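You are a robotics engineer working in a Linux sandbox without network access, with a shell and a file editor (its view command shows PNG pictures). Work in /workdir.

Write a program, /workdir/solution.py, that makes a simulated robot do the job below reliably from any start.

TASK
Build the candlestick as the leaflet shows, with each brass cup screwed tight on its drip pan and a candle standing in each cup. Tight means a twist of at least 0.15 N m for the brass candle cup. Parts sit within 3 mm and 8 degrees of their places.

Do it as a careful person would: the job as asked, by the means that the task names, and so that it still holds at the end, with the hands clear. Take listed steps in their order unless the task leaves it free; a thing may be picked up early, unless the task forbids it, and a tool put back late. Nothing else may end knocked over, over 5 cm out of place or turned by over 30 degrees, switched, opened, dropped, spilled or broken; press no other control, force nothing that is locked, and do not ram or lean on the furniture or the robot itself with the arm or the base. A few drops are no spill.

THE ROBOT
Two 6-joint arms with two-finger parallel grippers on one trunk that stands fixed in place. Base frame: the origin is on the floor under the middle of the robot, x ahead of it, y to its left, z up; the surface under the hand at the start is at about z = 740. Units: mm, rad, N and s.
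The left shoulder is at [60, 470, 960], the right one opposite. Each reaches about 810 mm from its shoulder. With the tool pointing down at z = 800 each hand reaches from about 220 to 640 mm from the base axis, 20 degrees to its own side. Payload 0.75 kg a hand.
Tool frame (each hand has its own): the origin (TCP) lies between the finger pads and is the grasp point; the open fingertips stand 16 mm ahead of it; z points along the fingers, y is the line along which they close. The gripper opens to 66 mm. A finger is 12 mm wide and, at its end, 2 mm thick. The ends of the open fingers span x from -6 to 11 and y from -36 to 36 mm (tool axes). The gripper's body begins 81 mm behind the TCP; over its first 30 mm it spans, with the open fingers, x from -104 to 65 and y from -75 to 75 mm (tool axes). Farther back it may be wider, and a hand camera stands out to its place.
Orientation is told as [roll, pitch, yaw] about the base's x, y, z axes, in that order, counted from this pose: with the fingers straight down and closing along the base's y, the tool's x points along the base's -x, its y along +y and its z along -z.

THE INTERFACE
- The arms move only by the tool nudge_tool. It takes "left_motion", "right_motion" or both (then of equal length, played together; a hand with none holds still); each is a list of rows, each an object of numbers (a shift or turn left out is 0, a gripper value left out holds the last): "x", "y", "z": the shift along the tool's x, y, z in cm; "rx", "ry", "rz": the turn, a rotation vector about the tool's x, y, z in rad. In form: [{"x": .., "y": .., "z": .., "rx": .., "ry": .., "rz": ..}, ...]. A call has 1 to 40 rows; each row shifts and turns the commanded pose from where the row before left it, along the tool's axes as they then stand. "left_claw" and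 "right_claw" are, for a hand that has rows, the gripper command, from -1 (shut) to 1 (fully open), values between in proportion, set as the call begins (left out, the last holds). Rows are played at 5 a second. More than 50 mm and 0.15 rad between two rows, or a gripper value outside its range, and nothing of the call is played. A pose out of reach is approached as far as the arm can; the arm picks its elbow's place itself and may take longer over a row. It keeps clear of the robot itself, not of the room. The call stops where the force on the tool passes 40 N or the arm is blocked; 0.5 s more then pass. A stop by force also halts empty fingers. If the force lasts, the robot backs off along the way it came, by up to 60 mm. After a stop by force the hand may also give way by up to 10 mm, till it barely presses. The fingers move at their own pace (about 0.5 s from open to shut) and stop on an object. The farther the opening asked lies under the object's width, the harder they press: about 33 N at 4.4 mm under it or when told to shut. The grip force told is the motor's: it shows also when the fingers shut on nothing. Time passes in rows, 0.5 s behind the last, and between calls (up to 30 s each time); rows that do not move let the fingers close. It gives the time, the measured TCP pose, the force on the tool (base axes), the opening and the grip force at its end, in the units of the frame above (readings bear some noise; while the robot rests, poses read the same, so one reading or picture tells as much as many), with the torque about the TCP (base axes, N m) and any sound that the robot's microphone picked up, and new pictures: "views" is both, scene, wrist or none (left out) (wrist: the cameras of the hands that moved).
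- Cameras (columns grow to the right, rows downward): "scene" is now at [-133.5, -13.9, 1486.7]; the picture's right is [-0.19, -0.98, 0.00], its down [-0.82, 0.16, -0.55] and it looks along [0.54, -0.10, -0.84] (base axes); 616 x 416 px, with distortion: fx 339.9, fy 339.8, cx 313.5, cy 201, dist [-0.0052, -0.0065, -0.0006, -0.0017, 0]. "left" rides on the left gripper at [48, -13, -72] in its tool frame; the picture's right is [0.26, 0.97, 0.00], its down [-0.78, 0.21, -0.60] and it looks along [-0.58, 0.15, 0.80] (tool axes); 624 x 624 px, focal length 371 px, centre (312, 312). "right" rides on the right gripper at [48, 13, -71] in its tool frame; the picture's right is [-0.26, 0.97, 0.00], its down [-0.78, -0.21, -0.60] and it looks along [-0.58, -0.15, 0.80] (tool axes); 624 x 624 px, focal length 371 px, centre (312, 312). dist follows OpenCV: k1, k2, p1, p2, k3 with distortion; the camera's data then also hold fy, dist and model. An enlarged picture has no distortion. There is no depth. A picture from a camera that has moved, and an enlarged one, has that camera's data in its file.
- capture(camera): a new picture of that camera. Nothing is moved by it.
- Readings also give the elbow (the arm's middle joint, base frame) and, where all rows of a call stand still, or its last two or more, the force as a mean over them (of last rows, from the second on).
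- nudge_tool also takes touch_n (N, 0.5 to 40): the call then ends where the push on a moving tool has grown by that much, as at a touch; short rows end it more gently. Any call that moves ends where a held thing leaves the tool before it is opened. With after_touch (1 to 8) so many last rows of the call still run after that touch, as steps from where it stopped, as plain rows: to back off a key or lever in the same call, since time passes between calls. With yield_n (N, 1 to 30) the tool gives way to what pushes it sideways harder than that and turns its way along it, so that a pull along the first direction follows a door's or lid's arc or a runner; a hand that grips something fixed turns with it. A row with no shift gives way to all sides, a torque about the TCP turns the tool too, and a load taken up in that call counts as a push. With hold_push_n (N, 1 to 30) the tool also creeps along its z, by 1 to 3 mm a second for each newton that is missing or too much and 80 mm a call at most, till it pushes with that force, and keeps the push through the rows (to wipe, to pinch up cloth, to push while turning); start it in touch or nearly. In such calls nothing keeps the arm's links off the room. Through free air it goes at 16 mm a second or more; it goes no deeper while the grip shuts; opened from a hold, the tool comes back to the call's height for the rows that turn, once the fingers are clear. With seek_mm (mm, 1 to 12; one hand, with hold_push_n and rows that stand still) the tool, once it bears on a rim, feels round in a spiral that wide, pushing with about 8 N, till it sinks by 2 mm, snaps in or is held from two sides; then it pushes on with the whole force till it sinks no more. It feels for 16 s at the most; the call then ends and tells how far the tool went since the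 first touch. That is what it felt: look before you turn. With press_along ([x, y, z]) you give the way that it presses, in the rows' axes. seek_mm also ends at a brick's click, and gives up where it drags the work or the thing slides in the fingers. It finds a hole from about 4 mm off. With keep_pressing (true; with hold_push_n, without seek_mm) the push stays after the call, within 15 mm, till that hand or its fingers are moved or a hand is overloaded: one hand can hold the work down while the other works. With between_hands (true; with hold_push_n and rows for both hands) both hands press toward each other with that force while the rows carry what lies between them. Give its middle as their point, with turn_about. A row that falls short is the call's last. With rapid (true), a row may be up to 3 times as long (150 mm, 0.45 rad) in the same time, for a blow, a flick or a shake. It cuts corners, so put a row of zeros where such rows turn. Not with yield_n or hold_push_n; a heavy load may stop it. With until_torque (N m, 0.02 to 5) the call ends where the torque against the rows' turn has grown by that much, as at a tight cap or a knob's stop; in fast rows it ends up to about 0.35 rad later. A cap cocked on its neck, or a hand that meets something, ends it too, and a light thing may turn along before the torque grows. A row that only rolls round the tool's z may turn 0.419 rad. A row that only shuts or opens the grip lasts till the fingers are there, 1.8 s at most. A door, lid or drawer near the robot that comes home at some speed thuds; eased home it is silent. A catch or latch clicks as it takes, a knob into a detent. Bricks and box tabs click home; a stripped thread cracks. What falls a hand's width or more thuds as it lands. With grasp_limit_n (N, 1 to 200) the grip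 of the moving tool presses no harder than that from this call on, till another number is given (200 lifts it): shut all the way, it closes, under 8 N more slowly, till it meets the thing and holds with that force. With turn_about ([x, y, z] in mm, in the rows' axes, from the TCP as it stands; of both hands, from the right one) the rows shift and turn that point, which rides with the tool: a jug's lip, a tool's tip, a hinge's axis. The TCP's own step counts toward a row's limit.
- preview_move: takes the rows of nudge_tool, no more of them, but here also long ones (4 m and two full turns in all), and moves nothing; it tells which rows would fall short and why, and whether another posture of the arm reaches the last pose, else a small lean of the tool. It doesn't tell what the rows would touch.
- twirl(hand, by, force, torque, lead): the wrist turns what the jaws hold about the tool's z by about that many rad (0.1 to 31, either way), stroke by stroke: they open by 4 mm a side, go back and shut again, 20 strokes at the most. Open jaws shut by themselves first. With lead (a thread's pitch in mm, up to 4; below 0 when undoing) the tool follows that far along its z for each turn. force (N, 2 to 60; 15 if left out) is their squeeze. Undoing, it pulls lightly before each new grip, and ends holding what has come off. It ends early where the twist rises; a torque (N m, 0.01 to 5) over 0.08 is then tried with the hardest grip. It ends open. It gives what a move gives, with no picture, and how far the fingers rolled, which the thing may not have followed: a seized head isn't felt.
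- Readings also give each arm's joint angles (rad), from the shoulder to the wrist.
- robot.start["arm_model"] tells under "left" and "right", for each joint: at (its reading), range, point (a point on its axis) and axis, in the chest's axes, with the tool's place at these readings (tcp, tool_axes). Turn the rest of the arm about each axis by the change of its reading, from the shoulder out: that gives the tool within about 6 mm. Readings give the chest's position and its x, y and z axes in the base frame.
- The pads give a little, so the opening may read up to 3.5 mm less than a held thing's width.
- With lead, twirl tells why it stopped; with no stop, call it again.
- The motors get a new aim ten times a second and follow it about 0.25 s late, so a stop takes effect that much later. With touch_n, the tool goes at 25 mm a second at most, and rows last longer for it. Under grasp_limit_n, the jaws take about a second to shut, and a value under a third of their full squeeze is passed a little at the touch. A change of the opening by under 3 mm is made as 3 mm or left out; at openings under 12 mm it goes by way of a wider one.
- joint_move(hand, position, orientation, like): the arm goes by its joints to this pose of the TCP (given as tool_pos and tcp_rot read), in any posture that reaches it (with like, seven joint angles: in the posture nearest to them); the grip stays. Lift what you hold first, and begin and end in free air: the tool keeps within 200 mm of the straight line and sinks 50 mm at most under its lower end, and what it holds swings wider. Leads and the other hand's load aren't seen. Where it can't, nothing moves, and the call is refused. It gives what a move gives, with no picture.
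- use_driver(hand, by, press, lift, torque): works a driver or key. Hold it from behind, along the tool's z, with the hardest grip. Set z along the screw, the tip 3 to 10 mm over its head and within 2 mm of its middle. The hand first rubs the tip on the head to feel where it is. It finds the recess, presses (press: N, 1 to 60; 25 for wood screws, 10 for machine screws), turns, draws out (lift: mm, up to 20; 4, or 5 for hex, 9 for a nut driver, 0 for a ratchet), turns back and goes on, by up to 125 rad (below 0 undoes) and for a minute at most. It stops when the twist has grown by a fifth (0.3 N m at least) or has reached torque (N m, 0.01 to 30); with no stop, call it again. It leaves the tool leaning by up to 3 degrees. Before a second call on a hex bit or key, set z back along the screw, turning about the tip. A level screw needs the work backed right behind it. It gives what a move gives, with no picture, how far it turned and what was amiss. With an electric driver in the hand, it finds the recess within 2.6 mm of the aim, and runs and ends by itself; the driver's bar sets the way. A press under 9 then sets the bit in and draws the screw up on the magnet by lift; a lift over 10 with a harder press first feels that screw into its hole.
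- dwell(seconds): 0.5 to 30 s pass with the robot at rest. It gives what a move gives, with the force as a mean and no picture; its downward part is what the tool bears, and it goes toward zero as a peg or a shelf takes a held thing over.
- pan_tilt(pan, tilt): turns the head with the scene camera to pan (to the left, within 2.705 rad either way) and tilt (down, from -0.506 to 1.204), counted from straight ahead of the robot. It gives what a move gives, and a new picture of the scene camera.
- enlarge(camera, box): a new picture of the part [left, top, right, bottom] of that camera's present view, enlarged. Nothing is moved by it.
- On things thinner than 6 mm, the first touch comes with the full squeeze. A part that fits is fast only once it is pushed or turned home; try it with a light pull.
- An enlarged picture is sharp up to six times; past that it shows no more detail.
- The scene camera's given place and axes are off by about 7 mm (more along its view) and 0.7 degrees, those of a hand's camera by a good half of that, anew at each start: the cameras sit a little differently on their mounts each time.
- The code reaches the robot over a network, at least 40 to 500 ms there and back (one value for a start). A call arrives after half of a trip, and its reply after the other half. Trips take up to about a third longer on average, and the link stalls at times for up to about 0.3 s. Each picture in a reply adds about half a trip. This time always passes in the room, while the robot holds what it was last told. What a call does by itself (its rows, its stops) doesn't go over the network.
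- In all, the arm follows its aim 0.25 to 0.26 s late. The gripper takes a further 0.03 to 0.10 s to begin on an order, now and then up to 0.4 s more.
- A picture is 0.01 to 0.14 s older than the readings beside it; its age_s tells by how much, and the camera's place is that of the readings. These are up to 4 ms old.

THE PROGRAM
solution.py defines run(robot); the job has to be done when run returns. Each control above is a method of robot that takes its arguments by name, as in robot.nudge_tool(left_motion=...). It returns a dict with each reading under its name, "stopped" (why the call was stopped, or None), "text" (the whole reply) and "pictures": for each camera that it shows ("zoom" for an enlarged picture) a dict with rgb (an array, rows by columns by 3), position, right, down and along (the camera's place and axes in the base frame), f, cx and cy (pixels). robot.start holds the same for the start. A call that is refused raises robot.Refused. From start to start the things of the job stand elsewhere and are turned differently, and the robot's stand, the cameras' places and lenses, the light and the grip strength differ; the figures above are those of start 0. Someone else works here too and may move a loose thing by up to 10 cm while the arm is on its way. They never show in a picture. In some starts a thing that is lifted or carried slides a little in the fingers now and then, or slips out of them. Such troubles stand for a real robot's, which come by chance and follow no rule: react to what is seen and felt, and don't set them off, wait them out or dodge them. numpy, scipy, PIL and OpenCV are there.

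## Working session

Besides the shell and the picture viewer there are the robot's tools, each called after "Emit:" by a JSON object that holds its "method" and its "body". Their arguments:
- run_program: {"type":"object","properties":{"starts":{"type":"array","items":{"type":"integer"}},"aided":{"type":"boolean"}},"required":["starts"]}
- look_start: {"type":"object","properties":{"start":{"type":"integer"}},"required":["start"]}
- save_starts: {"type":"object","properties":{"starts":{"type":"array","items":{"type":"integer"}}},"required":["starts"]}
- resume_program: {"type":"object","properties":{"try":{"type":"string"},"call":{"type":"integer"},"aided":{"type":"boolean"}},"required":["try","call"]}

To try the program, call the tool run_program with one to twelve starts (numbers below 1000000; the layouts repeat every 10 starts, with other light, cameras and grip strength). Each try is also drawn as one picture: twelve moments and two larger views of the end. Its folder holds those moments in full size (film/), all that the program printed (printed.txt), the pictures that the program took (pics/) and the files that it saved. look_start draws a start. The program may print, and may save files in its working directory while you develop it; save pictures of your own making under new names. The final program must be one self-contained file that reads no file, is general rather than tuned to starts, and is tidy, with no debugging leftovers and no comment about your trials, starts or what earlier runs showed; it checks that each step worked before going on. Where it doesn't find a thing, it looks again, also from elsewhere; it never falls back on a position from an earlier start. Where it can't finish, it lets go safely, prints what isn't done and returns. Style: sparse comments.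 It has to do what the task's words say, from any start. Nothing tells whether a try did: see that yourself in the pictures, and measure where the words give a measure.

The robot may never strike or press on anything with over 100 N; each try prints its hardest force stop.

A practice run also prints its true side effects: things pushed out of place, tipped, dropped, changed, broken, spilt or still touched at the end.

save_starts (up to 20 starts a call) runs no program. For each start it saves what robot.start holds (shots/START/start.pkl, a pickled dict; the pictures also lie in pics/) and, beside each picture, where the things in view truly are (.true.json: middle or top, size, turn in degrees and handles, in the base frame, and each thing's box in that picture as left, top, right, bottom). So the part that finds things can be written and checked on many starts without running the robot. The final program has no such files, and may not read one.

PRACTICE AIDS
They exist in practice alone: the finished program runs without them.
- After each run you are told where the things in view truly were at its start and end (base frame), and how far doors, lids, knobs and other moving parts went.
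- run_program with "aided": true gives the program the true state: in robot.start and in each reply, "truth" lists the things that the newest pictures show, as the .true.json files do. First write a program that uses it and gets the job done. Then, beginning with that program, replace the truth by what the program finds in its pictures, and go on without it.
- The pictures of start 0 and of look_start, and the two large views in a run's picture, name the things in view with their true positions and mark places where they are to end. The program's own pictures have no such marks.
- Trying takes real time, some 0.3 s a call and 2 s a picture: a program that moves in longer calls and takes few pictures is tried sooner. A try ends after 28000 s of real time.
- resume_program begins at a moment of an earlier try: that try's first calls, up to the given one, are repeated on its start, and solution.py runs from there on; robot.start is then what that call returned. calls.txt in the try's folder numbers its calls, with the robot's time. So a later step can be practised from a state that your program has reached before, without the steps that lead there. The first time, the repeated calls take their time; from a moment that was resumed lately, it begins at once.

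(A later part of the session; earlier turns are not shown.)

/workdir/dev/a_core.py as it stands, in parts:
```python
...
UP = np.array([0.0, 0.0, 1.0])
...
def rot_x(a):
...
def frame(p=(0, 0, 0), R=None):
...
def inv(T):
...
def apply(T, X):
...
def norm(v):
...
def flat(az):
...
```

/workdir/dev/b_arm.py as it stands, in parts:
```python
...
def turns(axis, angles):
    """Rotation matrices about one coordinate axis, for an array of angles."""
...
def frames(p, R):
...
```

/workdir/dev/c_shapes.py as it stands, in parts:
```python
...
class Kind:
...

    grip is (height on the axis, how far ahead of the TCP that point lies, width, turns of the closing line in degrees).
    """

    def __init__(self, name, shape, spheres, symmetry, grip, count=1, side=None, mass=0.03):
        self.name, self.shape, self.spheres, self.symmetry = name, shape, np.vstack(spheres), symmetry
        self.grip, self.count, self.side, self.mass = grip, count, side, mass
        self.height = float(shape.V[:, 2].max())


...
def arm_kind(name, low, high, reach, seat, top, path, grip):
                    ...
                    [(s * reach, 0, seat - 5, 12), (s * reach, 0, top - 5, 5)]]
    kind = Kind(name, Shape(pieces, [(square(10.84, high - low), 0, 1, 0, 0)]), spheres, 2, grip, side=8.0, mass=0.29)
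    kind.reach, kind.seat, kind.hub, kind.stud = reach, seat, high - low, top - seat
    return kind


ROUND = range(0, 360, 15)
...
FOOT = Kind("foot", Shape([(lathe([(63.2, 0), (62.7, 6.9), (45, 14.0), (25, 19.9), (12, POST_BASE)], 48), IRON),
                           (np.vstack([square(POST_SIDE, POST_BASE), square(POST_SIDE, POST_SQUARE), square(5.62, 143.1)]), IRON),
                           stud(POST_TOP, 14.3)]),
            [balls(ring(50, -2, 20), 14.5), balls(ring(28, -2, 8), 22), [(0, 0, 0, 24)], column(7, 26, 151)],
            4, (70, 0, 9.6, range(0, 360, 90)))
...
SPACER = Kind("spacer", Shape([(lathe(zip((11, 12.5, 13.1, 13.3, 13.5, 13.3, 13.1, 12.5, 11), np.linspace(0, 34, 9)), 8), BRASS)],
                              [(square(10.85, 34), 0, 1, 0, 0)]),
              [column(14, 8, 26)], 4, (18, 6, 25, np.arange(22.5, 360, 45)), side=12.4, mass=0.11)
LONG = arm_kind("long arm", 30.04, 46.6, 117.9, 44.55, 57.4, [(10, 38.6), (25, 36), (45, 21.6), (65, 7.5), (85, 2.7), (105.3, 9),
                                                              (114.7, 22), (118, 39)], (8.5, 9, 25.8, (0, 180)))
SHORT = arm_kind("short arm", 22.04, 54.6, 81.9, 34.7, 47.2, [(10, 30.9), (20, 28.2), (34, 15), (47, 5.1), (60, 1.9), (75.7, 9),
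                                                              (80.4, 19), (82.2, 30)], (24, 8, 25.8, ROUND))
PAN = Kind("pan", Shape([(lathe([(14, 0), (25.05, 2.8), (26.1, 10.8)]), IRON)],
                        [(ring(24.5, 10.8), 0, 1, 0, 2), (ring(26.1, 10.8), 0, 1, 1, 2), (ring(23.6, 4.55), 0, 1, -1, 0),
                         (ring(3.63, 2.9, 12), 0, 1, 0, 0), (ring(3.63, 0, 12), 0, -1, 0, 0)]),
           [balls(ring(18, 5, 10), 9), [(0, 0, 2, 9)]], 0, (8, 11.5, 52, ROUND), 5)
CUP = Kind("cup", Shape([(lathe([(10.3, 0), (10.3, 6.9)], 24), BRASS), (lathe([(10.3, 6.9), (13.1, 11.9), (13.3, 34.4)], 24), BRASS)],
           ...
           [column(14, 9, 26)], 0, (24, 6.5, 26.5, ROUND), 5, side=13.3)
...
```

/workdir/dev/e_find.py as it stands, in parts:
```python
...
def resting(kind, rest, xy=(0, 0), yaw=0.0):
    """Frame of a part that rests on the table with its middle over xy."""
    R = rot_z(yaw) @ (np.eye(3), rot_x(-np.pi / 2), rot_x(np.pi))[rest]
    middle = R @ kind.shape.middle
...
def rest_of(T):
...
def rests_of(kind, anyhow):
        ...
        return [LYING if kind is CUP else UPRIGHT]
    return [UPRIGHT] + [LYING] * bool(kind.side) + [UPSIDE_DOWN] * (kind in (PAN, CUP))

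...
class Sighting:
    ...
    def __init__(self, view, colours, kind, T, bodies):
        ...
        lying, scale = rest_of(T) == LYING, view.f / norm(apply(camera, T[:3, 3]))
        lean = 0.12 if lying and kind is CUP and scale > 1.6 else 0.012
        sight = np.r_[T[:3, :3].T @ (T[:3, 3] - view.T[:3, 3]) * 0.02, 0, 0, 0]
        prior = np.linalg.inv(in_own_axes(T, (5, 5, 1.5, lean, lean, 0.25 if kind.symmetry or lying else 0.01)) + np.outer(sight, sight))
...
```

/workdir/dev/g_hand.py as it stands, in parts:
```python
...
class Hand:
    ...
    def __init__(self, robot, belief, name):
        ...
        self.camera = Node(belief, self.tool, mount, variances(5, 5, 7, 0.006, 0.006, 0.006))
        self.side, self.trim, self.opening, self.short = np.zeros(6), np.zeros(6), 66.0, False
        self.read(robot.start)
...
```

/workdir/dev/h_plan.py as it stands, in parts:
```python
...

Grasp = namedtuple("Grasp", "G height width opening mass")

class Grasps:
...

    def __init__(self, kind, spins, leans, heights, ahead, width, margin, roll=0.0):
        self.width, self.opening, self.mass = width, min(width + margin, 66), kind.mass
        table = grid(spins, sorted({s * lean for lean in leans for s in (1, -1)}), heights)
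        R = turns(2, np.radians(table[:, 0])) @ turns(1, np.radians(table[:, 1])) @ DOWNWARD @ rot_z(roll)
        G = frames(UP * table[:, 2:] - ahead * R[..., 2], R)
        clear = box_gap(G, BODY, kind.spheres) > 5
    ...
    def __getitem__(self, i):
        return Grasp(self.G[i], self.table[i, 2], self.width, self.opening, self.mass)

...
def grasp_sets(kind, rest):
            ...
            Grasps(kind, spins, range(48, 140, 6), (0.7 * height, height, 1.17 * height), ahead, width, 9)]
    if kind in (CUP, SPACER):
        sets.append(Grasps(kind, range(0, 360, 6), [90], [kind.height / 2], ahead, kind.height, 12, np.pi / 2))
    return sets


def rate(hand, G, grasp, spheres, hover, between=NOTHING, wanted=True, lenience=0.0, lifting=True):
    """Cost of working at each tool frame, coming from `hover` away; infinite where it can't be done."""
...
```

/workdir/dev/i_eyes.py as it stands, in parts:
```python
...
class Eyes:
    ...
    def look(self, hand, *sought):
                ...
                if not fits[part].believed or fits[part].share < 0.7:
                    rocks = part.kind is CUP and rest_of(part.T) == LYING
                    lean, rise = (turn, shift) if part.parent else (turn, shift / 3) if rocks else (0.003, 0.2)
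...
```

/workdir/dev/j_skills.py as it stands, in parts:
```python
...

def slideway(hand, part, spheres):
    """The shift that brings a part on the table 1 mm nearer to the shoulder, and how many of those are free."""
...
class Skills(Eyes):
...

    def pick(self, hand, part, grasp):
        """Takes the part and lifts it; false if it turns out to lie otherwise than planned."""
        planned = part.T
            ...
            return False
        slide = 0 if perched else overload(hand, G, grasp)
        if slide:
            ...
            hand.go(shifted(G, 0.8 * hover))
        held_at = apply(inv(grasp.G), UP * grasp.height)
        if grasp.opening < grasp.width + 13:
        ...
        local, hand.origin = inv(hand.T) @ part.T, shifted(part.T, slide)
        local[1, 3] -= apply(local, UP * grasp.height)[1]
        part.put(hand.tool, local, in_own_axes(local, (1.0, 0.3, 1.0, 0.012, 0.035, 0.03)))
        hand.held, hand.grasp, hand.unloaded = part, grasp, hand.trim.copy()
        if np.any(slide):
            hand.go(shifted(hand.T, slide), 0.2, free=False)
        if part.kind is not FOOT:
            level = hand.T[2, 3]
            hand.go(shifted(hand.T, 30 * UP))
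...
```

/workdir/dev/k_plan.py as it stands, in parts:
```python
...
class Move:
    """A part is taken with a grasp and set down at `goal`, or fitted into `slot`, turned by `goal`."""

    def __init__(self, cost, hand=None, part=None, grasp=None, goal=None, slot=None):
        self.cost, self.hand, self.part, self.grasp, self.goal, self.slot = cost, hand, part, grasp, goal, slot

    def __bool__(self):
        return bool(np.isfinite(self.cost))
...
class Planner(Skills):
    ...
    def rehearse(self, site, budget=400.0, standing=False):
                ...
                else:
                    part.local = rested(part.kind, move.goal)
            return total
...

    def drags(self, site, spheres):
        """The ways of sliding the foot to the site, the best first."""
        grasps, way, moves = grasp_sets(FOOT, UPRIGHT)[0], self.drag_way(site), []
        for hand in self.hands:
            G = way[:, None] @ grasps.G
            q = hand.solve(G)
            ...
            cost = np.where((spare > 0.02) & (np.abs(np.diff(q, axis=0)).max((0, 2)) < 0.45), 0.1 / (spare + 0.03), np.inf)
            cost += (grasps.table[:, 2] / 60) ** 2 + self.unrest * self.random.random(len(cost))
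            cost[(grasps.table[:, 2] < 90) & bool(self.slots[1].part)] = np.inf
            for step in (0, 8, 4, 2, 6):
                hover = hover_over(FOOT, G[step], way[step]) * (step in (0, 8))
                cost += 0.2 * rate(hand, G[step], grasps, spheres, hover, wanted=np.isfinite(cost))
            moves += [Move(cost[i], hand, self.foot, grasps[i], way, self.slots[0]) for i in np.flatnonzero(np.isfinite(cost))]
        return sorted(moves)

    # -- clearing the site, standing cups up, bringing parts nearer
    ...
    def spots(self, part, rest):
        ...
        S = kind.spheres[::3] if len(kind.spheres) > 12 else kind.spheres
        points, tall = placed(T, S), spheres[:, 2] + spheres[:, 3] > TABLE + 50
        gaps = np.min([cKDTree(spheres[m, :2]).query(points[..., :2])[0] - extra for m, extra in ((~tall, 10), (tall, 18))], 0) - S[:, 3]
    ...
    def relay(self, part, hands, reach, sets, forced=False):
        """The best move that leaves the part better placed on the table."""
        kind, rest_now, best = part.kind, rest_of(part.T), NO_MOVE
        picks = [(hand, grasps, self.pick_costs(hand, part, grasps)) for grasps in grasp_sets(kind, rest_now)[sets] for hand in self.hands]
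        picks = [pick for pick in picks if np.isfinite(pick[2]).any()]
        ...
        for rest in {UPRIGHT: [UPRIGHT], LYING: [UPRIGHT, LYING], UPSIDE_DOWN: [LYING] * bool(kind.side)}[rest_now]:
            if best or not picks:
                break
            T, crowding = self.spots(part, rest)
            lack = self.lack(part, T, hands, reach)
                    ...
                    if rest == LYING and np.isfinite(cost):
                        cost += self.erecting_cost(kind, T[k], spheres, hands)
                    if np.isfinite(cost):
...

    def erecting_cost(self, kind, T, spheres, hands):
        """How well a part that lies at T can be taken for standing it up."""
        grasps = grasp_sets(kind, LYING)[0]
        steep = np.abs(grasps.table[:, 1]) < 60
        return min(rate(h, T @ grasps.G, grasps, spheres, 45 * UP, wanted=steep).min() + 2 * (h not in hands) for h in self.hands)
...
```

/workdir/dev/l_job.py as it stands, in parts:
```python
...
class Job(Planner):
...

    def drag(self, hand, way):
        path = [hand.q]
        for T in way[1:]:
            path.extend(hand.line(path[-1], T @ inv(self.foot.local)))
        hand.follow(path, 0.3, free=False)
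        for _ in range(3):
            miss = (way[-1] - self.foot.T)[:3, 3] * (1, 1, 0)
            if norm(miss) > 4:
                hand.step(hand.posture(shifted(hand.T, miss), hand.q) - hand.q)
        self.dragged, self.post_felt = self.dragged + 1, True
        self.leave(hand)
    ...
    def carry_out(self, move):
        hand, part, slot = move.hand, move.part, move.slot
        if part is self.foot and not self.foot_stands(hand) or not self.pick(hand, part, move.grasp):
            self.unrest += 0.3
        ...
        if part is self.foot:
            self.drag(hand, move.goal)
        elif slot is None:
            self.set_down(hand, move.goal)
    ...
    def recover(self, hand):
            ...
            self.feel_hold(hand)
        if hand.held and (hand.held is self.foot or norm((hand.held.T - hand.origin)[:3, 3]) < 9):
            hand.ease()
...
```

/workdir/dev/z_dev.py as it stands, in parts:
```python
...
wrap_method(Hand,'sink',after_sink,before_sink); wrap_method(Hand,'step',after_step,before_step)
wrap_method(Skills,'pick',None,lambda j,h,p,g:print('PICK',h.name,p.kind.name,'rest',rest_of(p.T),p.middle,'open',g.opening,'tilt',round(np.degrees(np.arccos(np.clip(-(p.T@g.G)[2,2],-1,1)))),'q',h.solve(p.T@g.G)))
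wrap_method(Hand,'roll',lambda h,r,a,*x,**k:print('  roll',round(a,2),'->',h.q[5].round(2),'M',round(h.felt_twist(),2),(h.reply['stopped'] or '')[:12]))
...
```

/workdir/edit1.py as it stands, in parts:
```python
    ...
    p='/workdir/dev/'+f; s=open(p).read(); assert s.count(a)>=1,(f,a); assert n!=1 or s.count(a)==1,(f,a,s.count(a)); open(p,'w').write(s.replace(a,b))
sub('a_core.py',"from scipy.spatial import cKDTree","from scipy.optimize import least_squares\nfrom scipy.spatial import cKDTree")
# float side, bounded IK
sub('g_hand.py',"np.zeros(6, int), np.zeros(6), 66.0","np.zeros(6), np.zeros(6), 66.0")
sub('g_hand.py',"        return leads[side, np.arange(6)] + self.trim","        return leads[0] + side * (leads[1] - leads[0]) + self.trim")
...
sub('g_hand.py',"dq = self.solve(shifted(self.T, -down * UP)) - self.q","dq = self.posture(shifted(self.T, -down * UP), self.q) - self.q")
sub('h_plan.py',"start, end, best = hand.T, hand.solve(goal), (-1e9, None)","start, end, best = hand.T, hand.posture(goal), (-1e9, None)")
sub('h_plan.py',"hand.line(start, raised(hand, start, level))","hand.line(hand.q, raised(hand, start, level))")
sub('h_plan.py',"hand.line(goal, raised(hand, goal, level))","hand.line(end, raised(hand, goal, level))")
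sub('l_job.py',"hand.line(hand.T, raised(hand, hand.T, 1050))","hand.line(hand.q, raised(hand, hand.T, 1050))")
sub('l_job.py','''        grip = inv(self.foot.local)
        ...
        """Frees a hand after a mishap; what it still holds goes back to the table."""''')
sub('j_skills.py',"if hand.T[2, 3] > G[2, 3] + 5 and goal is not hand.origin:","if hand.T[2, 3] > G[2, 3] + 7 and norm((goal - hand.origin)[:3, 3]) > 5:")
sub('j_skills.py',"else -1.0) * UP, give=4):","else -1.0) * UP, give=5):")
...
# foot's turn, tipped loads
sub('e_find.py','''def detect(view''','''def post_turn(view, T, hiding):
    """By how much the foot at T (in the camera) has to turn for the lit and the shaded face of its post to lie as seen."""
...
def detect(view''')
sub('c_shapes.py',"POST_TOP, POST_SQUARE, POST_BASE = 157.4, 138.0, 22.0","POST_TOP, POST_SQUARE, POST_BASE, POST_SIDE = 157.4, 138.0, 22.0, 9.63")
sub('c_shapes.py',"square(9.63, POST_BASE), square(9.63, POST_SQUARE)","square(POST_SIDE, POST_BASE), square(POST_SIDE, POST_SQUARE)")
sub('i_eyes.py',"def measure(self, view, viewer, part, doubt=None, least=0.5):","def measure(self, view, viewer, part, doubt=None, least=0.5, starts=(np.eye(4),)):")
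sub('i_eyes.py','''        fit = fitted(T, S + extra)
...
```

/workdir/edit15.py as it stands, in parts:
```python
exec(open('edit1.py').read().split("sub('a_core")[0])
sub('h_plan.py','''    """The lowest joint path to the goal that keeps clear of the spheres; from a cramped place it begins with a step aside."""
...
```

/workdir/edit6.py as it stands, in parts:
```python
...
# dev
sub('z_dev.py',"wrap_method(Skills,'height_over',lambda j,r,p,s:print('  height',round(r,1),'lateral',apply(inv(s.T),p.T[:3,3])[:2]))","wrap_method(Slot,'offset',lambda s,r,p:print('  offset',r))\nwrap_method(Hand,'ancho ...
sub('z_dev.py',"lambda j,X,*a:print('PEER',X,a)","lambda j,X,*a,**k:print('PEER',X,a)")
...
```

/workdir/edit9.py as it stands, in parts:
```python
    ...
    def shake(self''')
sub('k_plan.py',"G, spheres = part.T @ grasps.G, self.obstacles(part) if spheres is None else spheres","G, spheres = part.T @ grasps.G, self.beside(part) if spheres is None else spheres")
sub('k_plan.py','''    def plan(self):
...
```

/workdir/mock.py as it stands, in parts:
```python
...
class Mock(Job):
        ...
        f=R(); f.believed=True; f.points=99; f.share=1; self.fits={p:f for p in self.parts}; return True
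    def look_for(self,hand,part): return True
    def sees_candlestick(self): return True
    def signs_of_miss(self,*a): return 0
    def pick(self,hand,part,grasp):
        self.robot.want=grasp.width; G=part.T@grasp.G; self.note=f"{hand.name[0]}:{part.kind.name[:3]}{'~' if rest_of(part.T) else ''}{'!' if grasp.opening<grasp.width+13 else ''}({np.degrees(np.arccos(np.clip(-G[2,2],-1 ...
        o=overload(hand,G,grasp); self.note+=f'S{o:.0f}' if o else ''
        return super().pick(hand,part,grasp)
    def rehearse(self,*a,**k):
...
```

```bash
cd /workdir && sed -n 55,62p dev/g_hand.py; cat > edit16.py <<'EOF'
exec(open('edit1.py').read().split("sub('a_core")[0])
sub('c_shapes.py','''    grip is (height on the axis, how far ahead of the TCP that point lies, width, turns of the closing line in degrees).
    """

    def __init__(self, name, shape, spheres, symmetry, grip, count=1, side=None, mass=0.03):
        self.name, self.shape, self.spheres, self.symmetry = name, shape, np.vstack(spheres), symmetry
        self.grip, self.count, self.side, self.mass = grip, count, side, mass
''','''    grip is (height on the axis, how far ahead of the TCP that point lies, width, turns of the closing line in degrees).
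    When it lies, its middle is `side` above the table and its axis rises by `slope`.
    """

    def __init__(self, name, shape, spheres, symmetry, grip, count=1, side=None, slope=0.0, mass=0.03):
        self.name, self.shape, self.spheres, self.symmetry = name, shape, np.vstack(spheres), symmetry
        self.grip, self.count, self.side, self.slope, self.mass = grip, count, side, slope, mass
''')
sub('c_shapes.py','''spheres, 2, grip, side=8.0, mass=0.29)
''','''spheres, 2, grip, mass=0.29)
    kind.slope = 4.3 / (low + 2.36)
    kind.side = 12.9 + (kind.shape.middle[2] - 2.36) * kind.slope
''')
sub('c_shapes.py','0, (8, 11.5, 52, ROUND), 5)','0, (8, 11.5, 52, ROUND), 5, side=25.1, slope=0.2)')
sub('e_find.py','(np.eye(3), rot_x(-np.pi / 2), rot_x(np.pi))[rest]','(np.eye(3), rot_x(kind.slope - np.pi / 2), rot_x(np.pi))[rest]')
sub('e_find.py','[LYING] * bool(kind.side) + [UPSIDE_DOWN]','[LYING] * bool(kind.side and kind is not PAN) + [UPSIDE_DOWN]')
sub('e_find.py','''        lean = 0.12 if lying and kind is CUP and scale > 1.6 else 0.012
''','''        lean = 0.12 if lying and kind is CUP and scale > 1.6 else 0.03 if lying and kind.slope else 0.012
''')
sub('i_eyes.py','rocks = part.kind is CUP and rest_of(part.T) == LYING','rocks = part.kind in (CUP, LONG, SHORT) and rest_of(part.T) == LYING')
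sub('h_plan.py','''Grasp = namedtuple("Grasp", "G height width opening mass")''','''Grasp = namedtuple("Grasp", "G point width opening mass")''')
sub('h_plan.py','''width, margin, roll=0.0):
        self.width, self.opening, self.mass = width, min(width + margin, 66), kind.mass
''','''width, margin, roll=0.0, x=0.0, mass=None):
        self.width, self.opening, self.mass, self.x = width, min(width + margin, 66), mass or kind.mass, x
''')
sub('h_plan.py','G = frames(UP * table[:, 2:] - ahead * R[..., 2], R)','G = frames(UP * table[:, 2:] + (x, 0, 0) - ahead * R[..., 2], R)')
sub('h_plan.py','Grasp(self.G[i], self.table[i, 2], self.width','Grasp(self.G[i], np.array([self.x, 0, self.table[i, 2]]), self.width')
sub('h_plan.py','''    if kind in (CUP, SPACER):
        sets.append(Grasps(kind, range(0, 360, 6), [90], [kind.height / 2], ahead, kind.height, 12, np.pi / 2))
    return sets
''','''    if kind in (CUP, SPACER):
        sets.append(Grasps(kind, range(0, 360, 6), [90], [kind.height / 2], ahead, kind.height, 12, np.pi / 2))
    elif kind in (LONG, SHORT):
        sets.append(Grasps(kind, np.add.outer((90, 270), range(-36, 37, 6)).ravel(), [90], [kind.hub / 2], 10, kind.hub, 15, np.pi / 2))
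    return sets[2 * (kind is LONG):]
''')
sub('j_skills.py','''FORKS = ''','''STUD_GRASPS = [Grasps(LONG, (90, 270), range(26, 57, 6), [LONG.seat + 10], 11, 5.8, 26, x=s * LONG.reach, mass=0.08) for s in (1, -1)]
FORKS = ''')
sub('j_skills.py','''def slideway(''','''def tipping(T):
    """The frames by which a long arm that lies at T rolls upright over the lower edges of its straps."""
    edge = frame((0, 7.8, LONG.shape.V[:, 2].min()))
    return T @ edge @ frames(np.zeros(3), turns(0, np.linspace(0, np.pi / 2 - LONG.slope, 9))) @ inv(edge)


def slideway(''')
sub('j_skills.py','''    def pick(self, hand, part, grasp):
        """Takes the part and lifts it; false''','''    def pick(self, hand, part, grasp, dragging):
        """Takes the part and, unless it is to be dragged, lifts it; false''')
sub('j_skills.py','slide = 0 if perched else overload','slide = 0 if perched or dragging else overload')
sub('j_skills.py','apply(inv(grasp.G), UP * grasp.height)','apply(inv(grasp.G), grasp.point)')
sub('j_skills.py','apply(local, UP * grasp.height)[1]','apply(local, grasp.point)[1]')
sub('j_skills.py','''        hand.held, hand.grasp, hand.unloaded = part, grasp, hand.trim.copy()
''','''        hand.held, hand.grasp, hand.unloaded, hand.dragging = part, grasp, hand.trim.copy(), dragging
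''')
sub('j_skills.py','''        if part.kind is not FOOT:
            level''','''        if not dragging:
            level''')
sub('k_plan.py','''    """A part is taken with a grasp and set down at `goal`, or fitted into `slot`, turned by `goal`."""
''','''    """A part is taken with a grasp and set down at `goal`, dragged through the frames `goal`, or fitted into `slot`, turned by `goal`."""
''')
sub('k_plan.py','''self.goal, self.slot = cost, hand, part, grasp, goal, slot
''','''self.goal, self.slot = cost, hand, part, grasp, goal, slot
        self.dragging = np.ndim(goal) == 3
''')
sub('k_plan.py','part.local = rested(part.kind, move.goal)','part.local = rested(part.kind, move.goal[-1] if move.dragging else move.goal)')
sub('k_plan.py','''    def drags(self, site, spheres):
        """The ways of sliding the foot to the site, the best first."""
        grasps, way, moves = grasp_sets(FOOT, UPRIGHT)[0], self.drag_way(site), []
        for hand in self.hands:
''','''    def along(self, part, grasps, way, spheres, extra=0.0, slot=None):
        """The moves that take a part through these frames without lifting it."""
        moves = []
        for hand in self.hands:
''')
sub('k_plan.py','''            cost += (grasps.table[:, 2] / 60) ** 2 + self.unrest * self.random.random(len(cost))
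            cost[(grasps.table[:, 2] < 90) & bool(self.slots[1].part)] = np.inf
            for step in (0, 8, 4, 2, 6):
                hover = hover_over(FOOT, G[step], way[step]) * (step in (0, 8))
''','''            cost += extra + self.unrest * self.random.random(len(cost))
            for step in (0, 8, 4, 2, 6):
                hover = hover_over(part.kind, G[step], way[step]) * (step in (0, 8))
''')
sub('k_plan.py','''            moves += [Move(cost[i], hand, self.foot, grasps[i], way, self.slots[0]) for i in np.flatnonzero(np.isfinite(cost))]
        return sorted(moves)
''','''            moves += [Move(cost[i], hand, part, grasps[i], way, slot) for i in np.flatnonzero(np.isfinite(cost))]
        return moves

    def drags(self, site, spheres):
        """The ways of sliding the foot to the site, the best first."""
        grasps = grasp_sets(FOOT, UPRIGHT)[0]
        extra = np.where((grasps.table[:, 2] < 90) & bool(self.slots[1].part), np.inf, (grasps.table[:, 2] / 60) ** 2)
        return sorted(self.along(self.foot, grasps, self.drag_way(site), spheres, extra, self.slots[0]))

    def tip_up(self, part, T, spheres):
        """The best move that rolls the long arm upright by one of its studs, if it lies at T."""
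        way = tipping(T)
        standing = spheres_at(LONG, way[-1])
        if gap(standing, spheres) < 4 or not self.ground.carries(standing[:, :3], 8).all():
            return NO_MOVE
        return min((move for grasps in STUD_GRASPS for move in self.along(part, grasps, way, spheres)), default=NO_MOVE)
''')
sub('k_plan.py','''        kind, rest_now, best = part.kind, rest_of(part.T), NO_MOVE
''','''        kind, rest_now = part.kind, rest_of(part.T)
        best = self.tip_up(part, part.T, self.obstacles(part)) if kind is LONG and rest_now == LYING else NO_MOVE
''')
sub('k_plan.py','''            if best or not picks:
                break
''','''            if best or not picks or kind is LONG and rest != rest_now:
                continue
''')
sub('k_plan.py','cost += self.erecting_cost(kind, T[k], spheres, hands)','cost += self.erecting_cost(part, T[k], spheres, hands)')
sub('k_plan.py','''    def erecting_cost(self, kind, T, spheres, hands):
        """How well a part that lies at T can be taken for standing it up."""
        grasps = grasp_sets(kind, LYING)[0]
''','''    def erecting_cost(self, part, T, spheres, hands):
        """How well a part that lies at T can be taken for standing it up; a pan on its edge falls upright by itself."""
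        if part.kind in (PAN, LONG):
            return 0.0 if part.kind is PAN else self.tip_up(part, T, spheres).cost
        grasps = grasp_sets(part.kind, LYING)[0]
''')
sub('k_plan.py','''        points, tall = placed(T, S), spheres''','''        S = np.vstack([S, S + (0, 20, -28, 0), S + (0, 20, -14, 0)]) if kind is PAN and rest == LYING else S
        points, tall = placed(T, S), spheres''')
sub('l_job.py','''    def drag(self, hand, way):
        path = [hand.q]
        for T in way[1:]:
            path.extend(hand.line(path[-1], T @ inv(self.foot.local)))
        hand.follow(path, 0.3, free=False)
        for _ in range(3):
''','''    def drag(self, hand, way):
        path = [hand.q]
        for T in way[1:]:
            path.extend(hand.line(path[-1], T @ inv(hand.held.local)))
        hand.follow(path, 0.3, free=False)

    def move_foot(self, hand, way):
        self.drag(hand, way)
        for _ in range(3):
''')
sub('l_job.py','not self.pick(hand, part, move.grasp):','not self.pick(hand, part, move.grasp, move.dragging):')
sub('l_job.py','''            self.drag(hand, move.goal)
''','''            self.move_foot(hand, move.goal)
        elif move.dragging:
            self.drag(hand, tipping(rested(LONG, part.T)))
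            self.leave(hand)
''')
sub('l_job.py','(hand.held is self.foot or norm(','(hand.dragging or norm(')
sub('g_hand.py','self.opening, self.short = np.zeros(6), np.zeros(6), 66.0, False','self.opening, self.short, self.dragging = np.zeros(6), np.zeros(6), 66.0, False, False')
sub('z_dev.py',"lambda j,h,p,g:print('PICK'","lambda j,h,p,g,*a:print('PICK'")
EOF
python3 edit16.py; grep -n "kind.mass" dev/*.py | cut -c1-150
```

```text
    def lead(self, q, side):
        """How far the command has to lead each joint while it goes up (side 1) or down (side 0)."""
        reach = UPPER * np.cos(q[1]) + FORE * np.cos(q[1] + q[2])
        leads = np.array([[-2.3, -3 - 0.085 * reach, -13.5, -2.5, -4, -3], [2.3, 1.5, 1.5, 2.5, 1, 3]]) / 1000
        return leads[0] + side * (leads[1] - leads[0]) + self.trim

    def timed(self, path, pace):
        """The joint path cut into rows, eased at both ends."""
dev/g_hand.py:70:            reserve = np.maximum(self.strength + 0.04 - strain(dense[1:], self.held.kind.mass), 0.03)
dev/h_plan.py:146:        self.width, self.opening, self.mass, self.x = width, min(width + margin, 66), mass or kind.mass, x
```

```bash
cd /workdir && cat > edit17.py <<'EOF'
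exec(open('edit1.py').read().split("sub('a_core")[0])
sub('k_plan.py','S + (0, 20, -28, 0), S + (0, 20, -14, 0)','S - (0, 0, 20, 0), S - (0, 0, 40, 0)')
sub('g_hand.py','self.held.kind.mass','self.grasp.mass')
EOF
python3 edit17.py
sed -i 's/def pick(self,hand,part,grasp):/def pick(self,hand,part,grasp,*a):/; s/return super().pick(hand,part,grasp)/return super().pick(hand,part,grasp,*a)/' mock.py
sed -i 's/    def look_for(self,hand,part): return True/    def look_for(self,hand,part):\n        if part.kind is PAN and rest_of(part.T)==LYING: part.lay(resting(PAN,UPRIGHT,part.middle-26*part.T[:3,2]),1,.01)\n        return True/' mock.py
cat > mock2.py <<'EOF'
exec(open('mock.py').read().split("if __name__")[0])
# parts fall over at the moment they are first picked (n-th time)
def topple(job,part,rng):
    k=part.kind; X=part.middle
    for t in range(200):
        rest=UPSIDE_DOWN if k is PAN else LYING; side=rng.choice([0,np.pi])
        yaw=yaw_of(part.T)+side+rng.normal(0,.2+t/100) if k.symmetry==2 else rng.uniform(0,7)
        T=resting(k,rest,X+rng.normal(0,10+t/3,3)+25*flat(yaw+np.pi/2)*(k.symmetry==2),yaw); S=spheres_at(k,T)
        if gap(S,job.obstacles(part))>0 and job.ground.carries(S[:,:3],1).mean()>.9: part.lay(T,1,.01); return
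class M2(Mock):
    def carry_out(s,move):
        k=move.part.kind
        if k is s.victim and rest_of(move.part.T)==UPRIGHT and not s.fell and (move.slot or s.early):
            topple(s,move.part,s.rng); s.fell=move.part; s.at=len(s.log); s.where=np.r_[move.part.middle[:2],np.degrees(yaw_of(move.part.T))].round(); return
        super().carry_out(move)
name=sys.argv[1]
for a in sys.argv[2:]:
    s=int(a); job=make(s%10); job.__class__=M2; job.victim=globals()[name]; job.fell=None; job.rng=np.random.default_rng(s); job.early=s>=10; job.at=0; job.where=None
    f=f'/workdir/det/site{s%10}.npy'
    if os.path.exists(f): job.site=np.load(f)
    else: job.choose_site(); np.save(f,job.site)
    t0=time.time()
    try:
        for i in range(60):
            job.step()
            if job.fell and job.fell.mounted: break
        res='OK'
    except Trouble as e: res='FAIL '+str(e); cv2.imwrite(f'f_{name}{s}.png',topview(job))
    print(name,s,res,job.where,f'cpu {time.time()-t0:.0f}',' '.join(job.log[job.at:][:6]),flush=True)
EOF
export OMP_NUM_THREADS=1 OPENBLAS_NUM_THREADS=1
(timeout 560 python3 mock2.py LONG 0 1 2 3 4 10 11 12 13 14 > a.txt 2>&1 & timeout 560 python3 mock2.py LONG 5 6 7 8 9 15 16 17 18 19 > b.txt 2>&1; wait); cat a.txt b.txt | cut -c1-170
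```

```text
LONG 0 FAIL no way is found to go on [ 318. -259. -114.] cpu 3 r:can(0>0)
LONG 1 OK [286. 157.  77.] cpu 3 l:lon~(8>8) l:lon~(38>44) l:lon(10>10)*
LONG 2 OK [ 353. -167.  -31.] cpu 3 r:lon~(14>14) r:lon~(38>44) l:lon(36S57>36) l:lon(10>10)*
LONG 3 OK [340. 305.  83.] cpu 2 l:lon~(8>8) l:lon~(10>10) l:lon~(32>50) l:lon(10>10)*
LONG 4 OK [354. 255. -45.] cpu 3 l:pan(10>10) l:lon~(8>8) l:lon~(50>32) l:lon(10>10)*
LONG 10 OK [309. -47. -98.] cpu 3 r:can(0>0) l:lon~(8>8) r:lon~(50>32) l:lon(20>20) r:cup~(0>0) r:cup~(46>44)
LONG 11 OK [362. 112.  82.] cpu 3 l:lon~(8>8) l:lon~(38>44) l:lon(28>28) r:can(0>0) r:cup~(0>0) r:cup~(46>44)
LONG 12 OK [361. -70. -91.] cpu 4 r:bal(20>20) l:pan(0>0) r:cup~(0>0) r:cup~(40>50) l:cup~(40>50) r:cup~(15>15)
LONG 13 OK [ 412.  -57. -115.] cpu 2 r:lon~(8>8) l:lon~(32>50) l:lon(20>20) l:pan(0>0) r:cup~(0>0) r:cup~(46>44)
LONG 14 OK [ 277.  -21. -260.] cpu 2 l:lon~(8>8) l:lon~(44>38) l:can(10>10) r:bal(0>0) l:cup~(46>44) r:cup~(46>44)
LONG 5 OK [362. 415. -60.] cpu 2 l:lon~(32>50) l:lon(10>10)*
LONG 6 OK [290. 200.  70.] cpu 2 l:lon~(8>8) l:lon~(38>44) l:cup(10>10) l:lon(0>0)*
LONG 7 OK [329. 211. -87.] cpu 2 l:lon~(8>8) l:lon~(32>50) l:lon(10>10)*
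LONG 8 OK [ 328. -115.  -62.] cpu 5 r:lon~(14>14) r:lon~(38>44) r:lon(28>28)*
LONG 9 OK [ 353. -330.  -73.] cpu 2 r:lon~(10>10) r:lon~(26>56) r:lon(10>10)*
LONG 15 OK [319.  43. -78.] cpu 2 l:lon~(19>19) l:lon~(38>44) r:can(20>20) l:can(0>0) r:can(20>20) l:can(10>10)
LONG 16 FAIL no way is found to go on [377. 166. -81.] cpu 3 l:cup~(34>56) r:cup~(40>50) r:cup~(0>0) l:cup~(46>44) r:cup~(46>44)
LONG 17 OK [326.  69. -90.] cpu 2 l:lon~(10>10) l:lon~(44>38) l:can(10>10) r:can(0>0) l:pan(0>0) r:cup~(34>56)
LONG 18 OK [ 329.  -94. -101.] cpu 3 l:pan(0>0) l:lon~(10S56>10) l:lon~(38>44) r:cup~(0>0) r:cup~(40>50) r:cup~(0>0)
LONG 19 OK [ 304. -148.  -78.] cpu 4 l:pan(0>0) r:cup~(40>50) r:cup~(40>50) r:cup~(15>15) r:lon~(14>14) r:lon~(32>50)
```

```bash
cd /workdir && export OMP_NUM_THREADS=1 OPENBLAS_NUM_THREADS=1
( (for k in SHORT BALL; do timeout 280 python3 mock2.py $k 0 1 2 3 4 5 6 7 8 9; done) > a.txt 2>&1 & (for k in PAN SPACER CANDLE; do timeout 180 python3 mock2.py $k 0 1 2 3 4 5 6 7 8 9; done) > b.txt 2>&1; wait); cat a.txt b.txt | cut -c1-150; python3 mont.py 3 1 f_*.png
```

```text
SHORT 0 OK [369. 128. -13.] cpu 2 l:sho~(36>44) l:sho(10>10)*
SHORT 1 OK [719. 376.  37.] cpu 2 l:sho~(36S49>44) l:sho(0>0)*
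SHORT 2 OK [ 709.  397. -137.] cpu 3 l:sho~(40S51>40) r:sho~(30>50) r:sho(0>0)*
SHORT 3 OK [700. 296. -92.] cpu 3 l:sho~(25S76>25) l:sho~(36>44) l:sho(10>10)*
SHORT 4 OK [ 644.  153. -108.] cpu 3 l:sho~(40S45>40) l:sho~(30>50) l:sho(0>0)*
SHORT 5 OK [633. 402. -90.] cpu 3 l:sho~(10>10) l:sho~(36>44) l:sho(10>10)*
SHORT 6 OK [ 590.  192. -145.] cpu 2 l:sho~(25>25) l:sho~(24>56) l:sho(0>0)*
SHORT 7 FAIL no way is found to go on [ 759.  347. -211.] cpu 2 
SHORT 8 FAIL no way is found to go on [ 607.   69. -128.] cpu 3 
SHORT 9 OK [647. 254.  77.] cpu 2 l:sho~(30>50) l:sho(20>20)*
BALL 0 FAIL no free way for the right hand [ 680. -413. -252.] cpu 3 
BALL 1 OK [517. -36.  21.] cpu 2 l:bal~(46S33>44) l:bal(10>10)*
BALL 2 OK [ 357. -130. -240.] cpu 4 r:bal~(0>0) r:bal~(40>50) r:bal(10>10)*
BALL 3 OK [ 365. -148. -265.] cpu 3 r:bal~(46>44) r:bal(10>10)*
BALL 4 OK [ 342. -171. -155.] cpu 8 r:bal~(0>0) r:bal~(0>0) r:bal~(0>0) r:bal~(0>0) r:bal~(0>0) r:bal~(0>0)
BALL 5 OK [ 508. -198.  -36.] cpu 2 r:bal~(15>15) r:bal~(40>50) r:bal(10>10)*
BALL 6 OK [ 363.  -86. -222.] cpu 2 r:bal~(0>0) r:bal~(46>44) r:bal(20>20)*
BALL 7 OK [ 514. -143.   -0.] cpu 2 r:bal~(0>0) r:bal~(34>56) l:bal(10>10)*
BALL 8 OK [ 647. -410.   36.] cpu 4 r:bal~(40>50) r:bal(0>0)*
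BALL 9 OK [ 587. -149. -245.] cpu 2 r:bal~(34>56) r:bal(10>10)*
PAN 0 FAIL no way is found to go on [381. 209. 108.] cpu 3 l:pan(0>0)* l:pan(44>44)* l:pan(20>20)* l:pan(10>10)*
PAN 1 FAIL no way is found to go on [473. 299.  21.] cpu 3 l:pan(0>0)* l:pan(0>0)* l:pan(10>10)* l:pan(10>10)*
PAN 2 FAIL no way is found to go on [537. 356. 120.] cpu 3 l:pan(20>20)* l:pan(0>0)* l:pan(0>0)* l:pan(0>0)*
PAN 3 FAIL no way is found to go on [473. 131.  95.] cpu 3 l:pan(28>28)* l:pan(0>0)* l:pan(20>20)* l:pan(10>10)*
PAN 4 FAIL no way is found to go on [ 309.  174. -155.] cpu 3 l:pan(10>10)* l:pan(0>0)* l:pan(20>20)* l:pan(0>0)*
PAN 5 FAIL no way is found to go on [395. 244. -36.] cpu 3 l:pan(28>28)* l:pan(0>0)* l:pan(20>20)* l:pan(0>0)*
PAN 6 FAIL no way is found to go on [531. 332. 138.] cpu 2 l:pan(0>0)* l:pan(0>0)* l:pan(10>10)* l:pan(10>10)*
PAN 7 FAIL no way is found to go on [377. 328.  -0.] cpu 3 l:pan(10>10)* l:pan(0>0)* l:pan(10>10)* l:pan(10>10)*
PAN 8 FAIL no way is found to go on [393. 153.  36.] cpu 3 l:pan(36>36)* l:pan(0>0)* l:pan(20>20)* l:pan(36>36)*
PAN 9 FAIL no way is found to go on [457. 193. 115.] cpu 2 l:pan(0>0)* l:pan(20>20)* l:pan(10>10)* l:pan(28>28)*
SPACER 0 OK [ 626. -165. -252.] cpu 3 r:spa~(15>15) l:spa~(34>56) l:spa(10>10)*
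SPACER 1 OK [ 381. -112.   21.] cpu 3 r:spa~(15>15) r:spa~(46>44) r:spa(10>10)*
SPACER 2 OK [ 521. -254. -240.] cpu 3 r:spa~(15>15) r:spa~(40>50) r:spa(0>0)*
SPACER 3 OK [ 713. -201. -265.] cpu 3 r:spa~(40>50) r:spa(0>0)*
SPACER 4 OK [ 483. -107. -155.] cpu 3 r:spa~(0>0) r:spa~(0>0) r:spa~(34>56) r:spa(0>0)*
SPACER 5 OK [ 287. -246.  -36.] cpu 3 r:spa~(0>0) l:spa~(46>44) l:spa(10>10)*
SPACER 6 OK [ 258. -220. -222.] cpu 2 r:spa~!(6>6) r:spa~(40>50) r:spa(10>10)*
SPACER 7 OK [ 444. -141.   -0.] cpu 3 r:spa~(15>15) l:spa~(46>44) l:spa(0>0)*
SPACER 8 OK [ 303. -454.   36.] cpu 3 r:spa~(0>0) r:spa~(40>50) r:spa(0>0)*
SPACER 9 OK [ 454. -266. -245.] cpu 2 r:spa~(15>15) r:spa~(46>44) r:spa(0>0)*
CANDLE 0 OK [ 530. -342.    6.] cpu 4 r:can(0>0)* r:can(0>0)* r:can(10>10)* r:can(0>0)* r:can~(34>56) r:can(0>0)*
CANDLE 1 OK [ 364. -191.   21.] cpu 4 r:can(0>0)* r:can(28>28)* r:can(44>44)* r:can(10>10)* r:can~(28>62) r:can(20>20)*
CANDLE 2 FAIL no way is found to go on [ 592.   49. -240.] cpu 4 r:can(0>0)* l:can(36>36)* r:can(20>20)* r:can(20>20)*
CANDLE 3 OK [ 397. -320. -265.] cpu 5 r:can(20>20)* r:can(0>0)* r:can(20>20)* r:can(56>56) r:can(0>0)* r:can~(34>56)
CANDLE 4 OK [ 407. -286. -155.] cpu 5 r:can(20>20)* l:can(20>20)* r:can(0>0)* r:can(28>28)* r:can~(34>56) r:can(0>0)*
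CANDLE 5 OK [ 428. -243.  -36.] cpu 6 r:can(10>10)* l:can(20>20)* l:can(44>44)* l:can(20>20)* r:can~(40>50) r:can(0>0)*
CANDLE 6 OK [ 393.  253. -222.] cpu 4 r:can(0>0)* r:can(28>28)* r:can(44>44)* r:can(44>44)* l:can~(0>0) l:can~(34>56)
CANDLE 7 OK [ 463. -200.   -0.] cpu 5 r:can(20>20)* l:can(28>28)* l:can(20>20)* l:can(36>36)* r:can~(28>62) r:can(0>0)*
CANDLE 8 OK [ 429. -323.   36.] cpu 5 r:can(10>10)* r:can(0>0)* r:can(20>20)* r:can(28>28)* r:can~(34>56) r:can(0>0)*
CANDLE 9 OK [ 498. -345. -245.] cpu 4 r:can(0>0)* r:can(10>10)* r:can(10>10)* l:can(44>44)* r:can~(0>0) r:can~(34>56)
```

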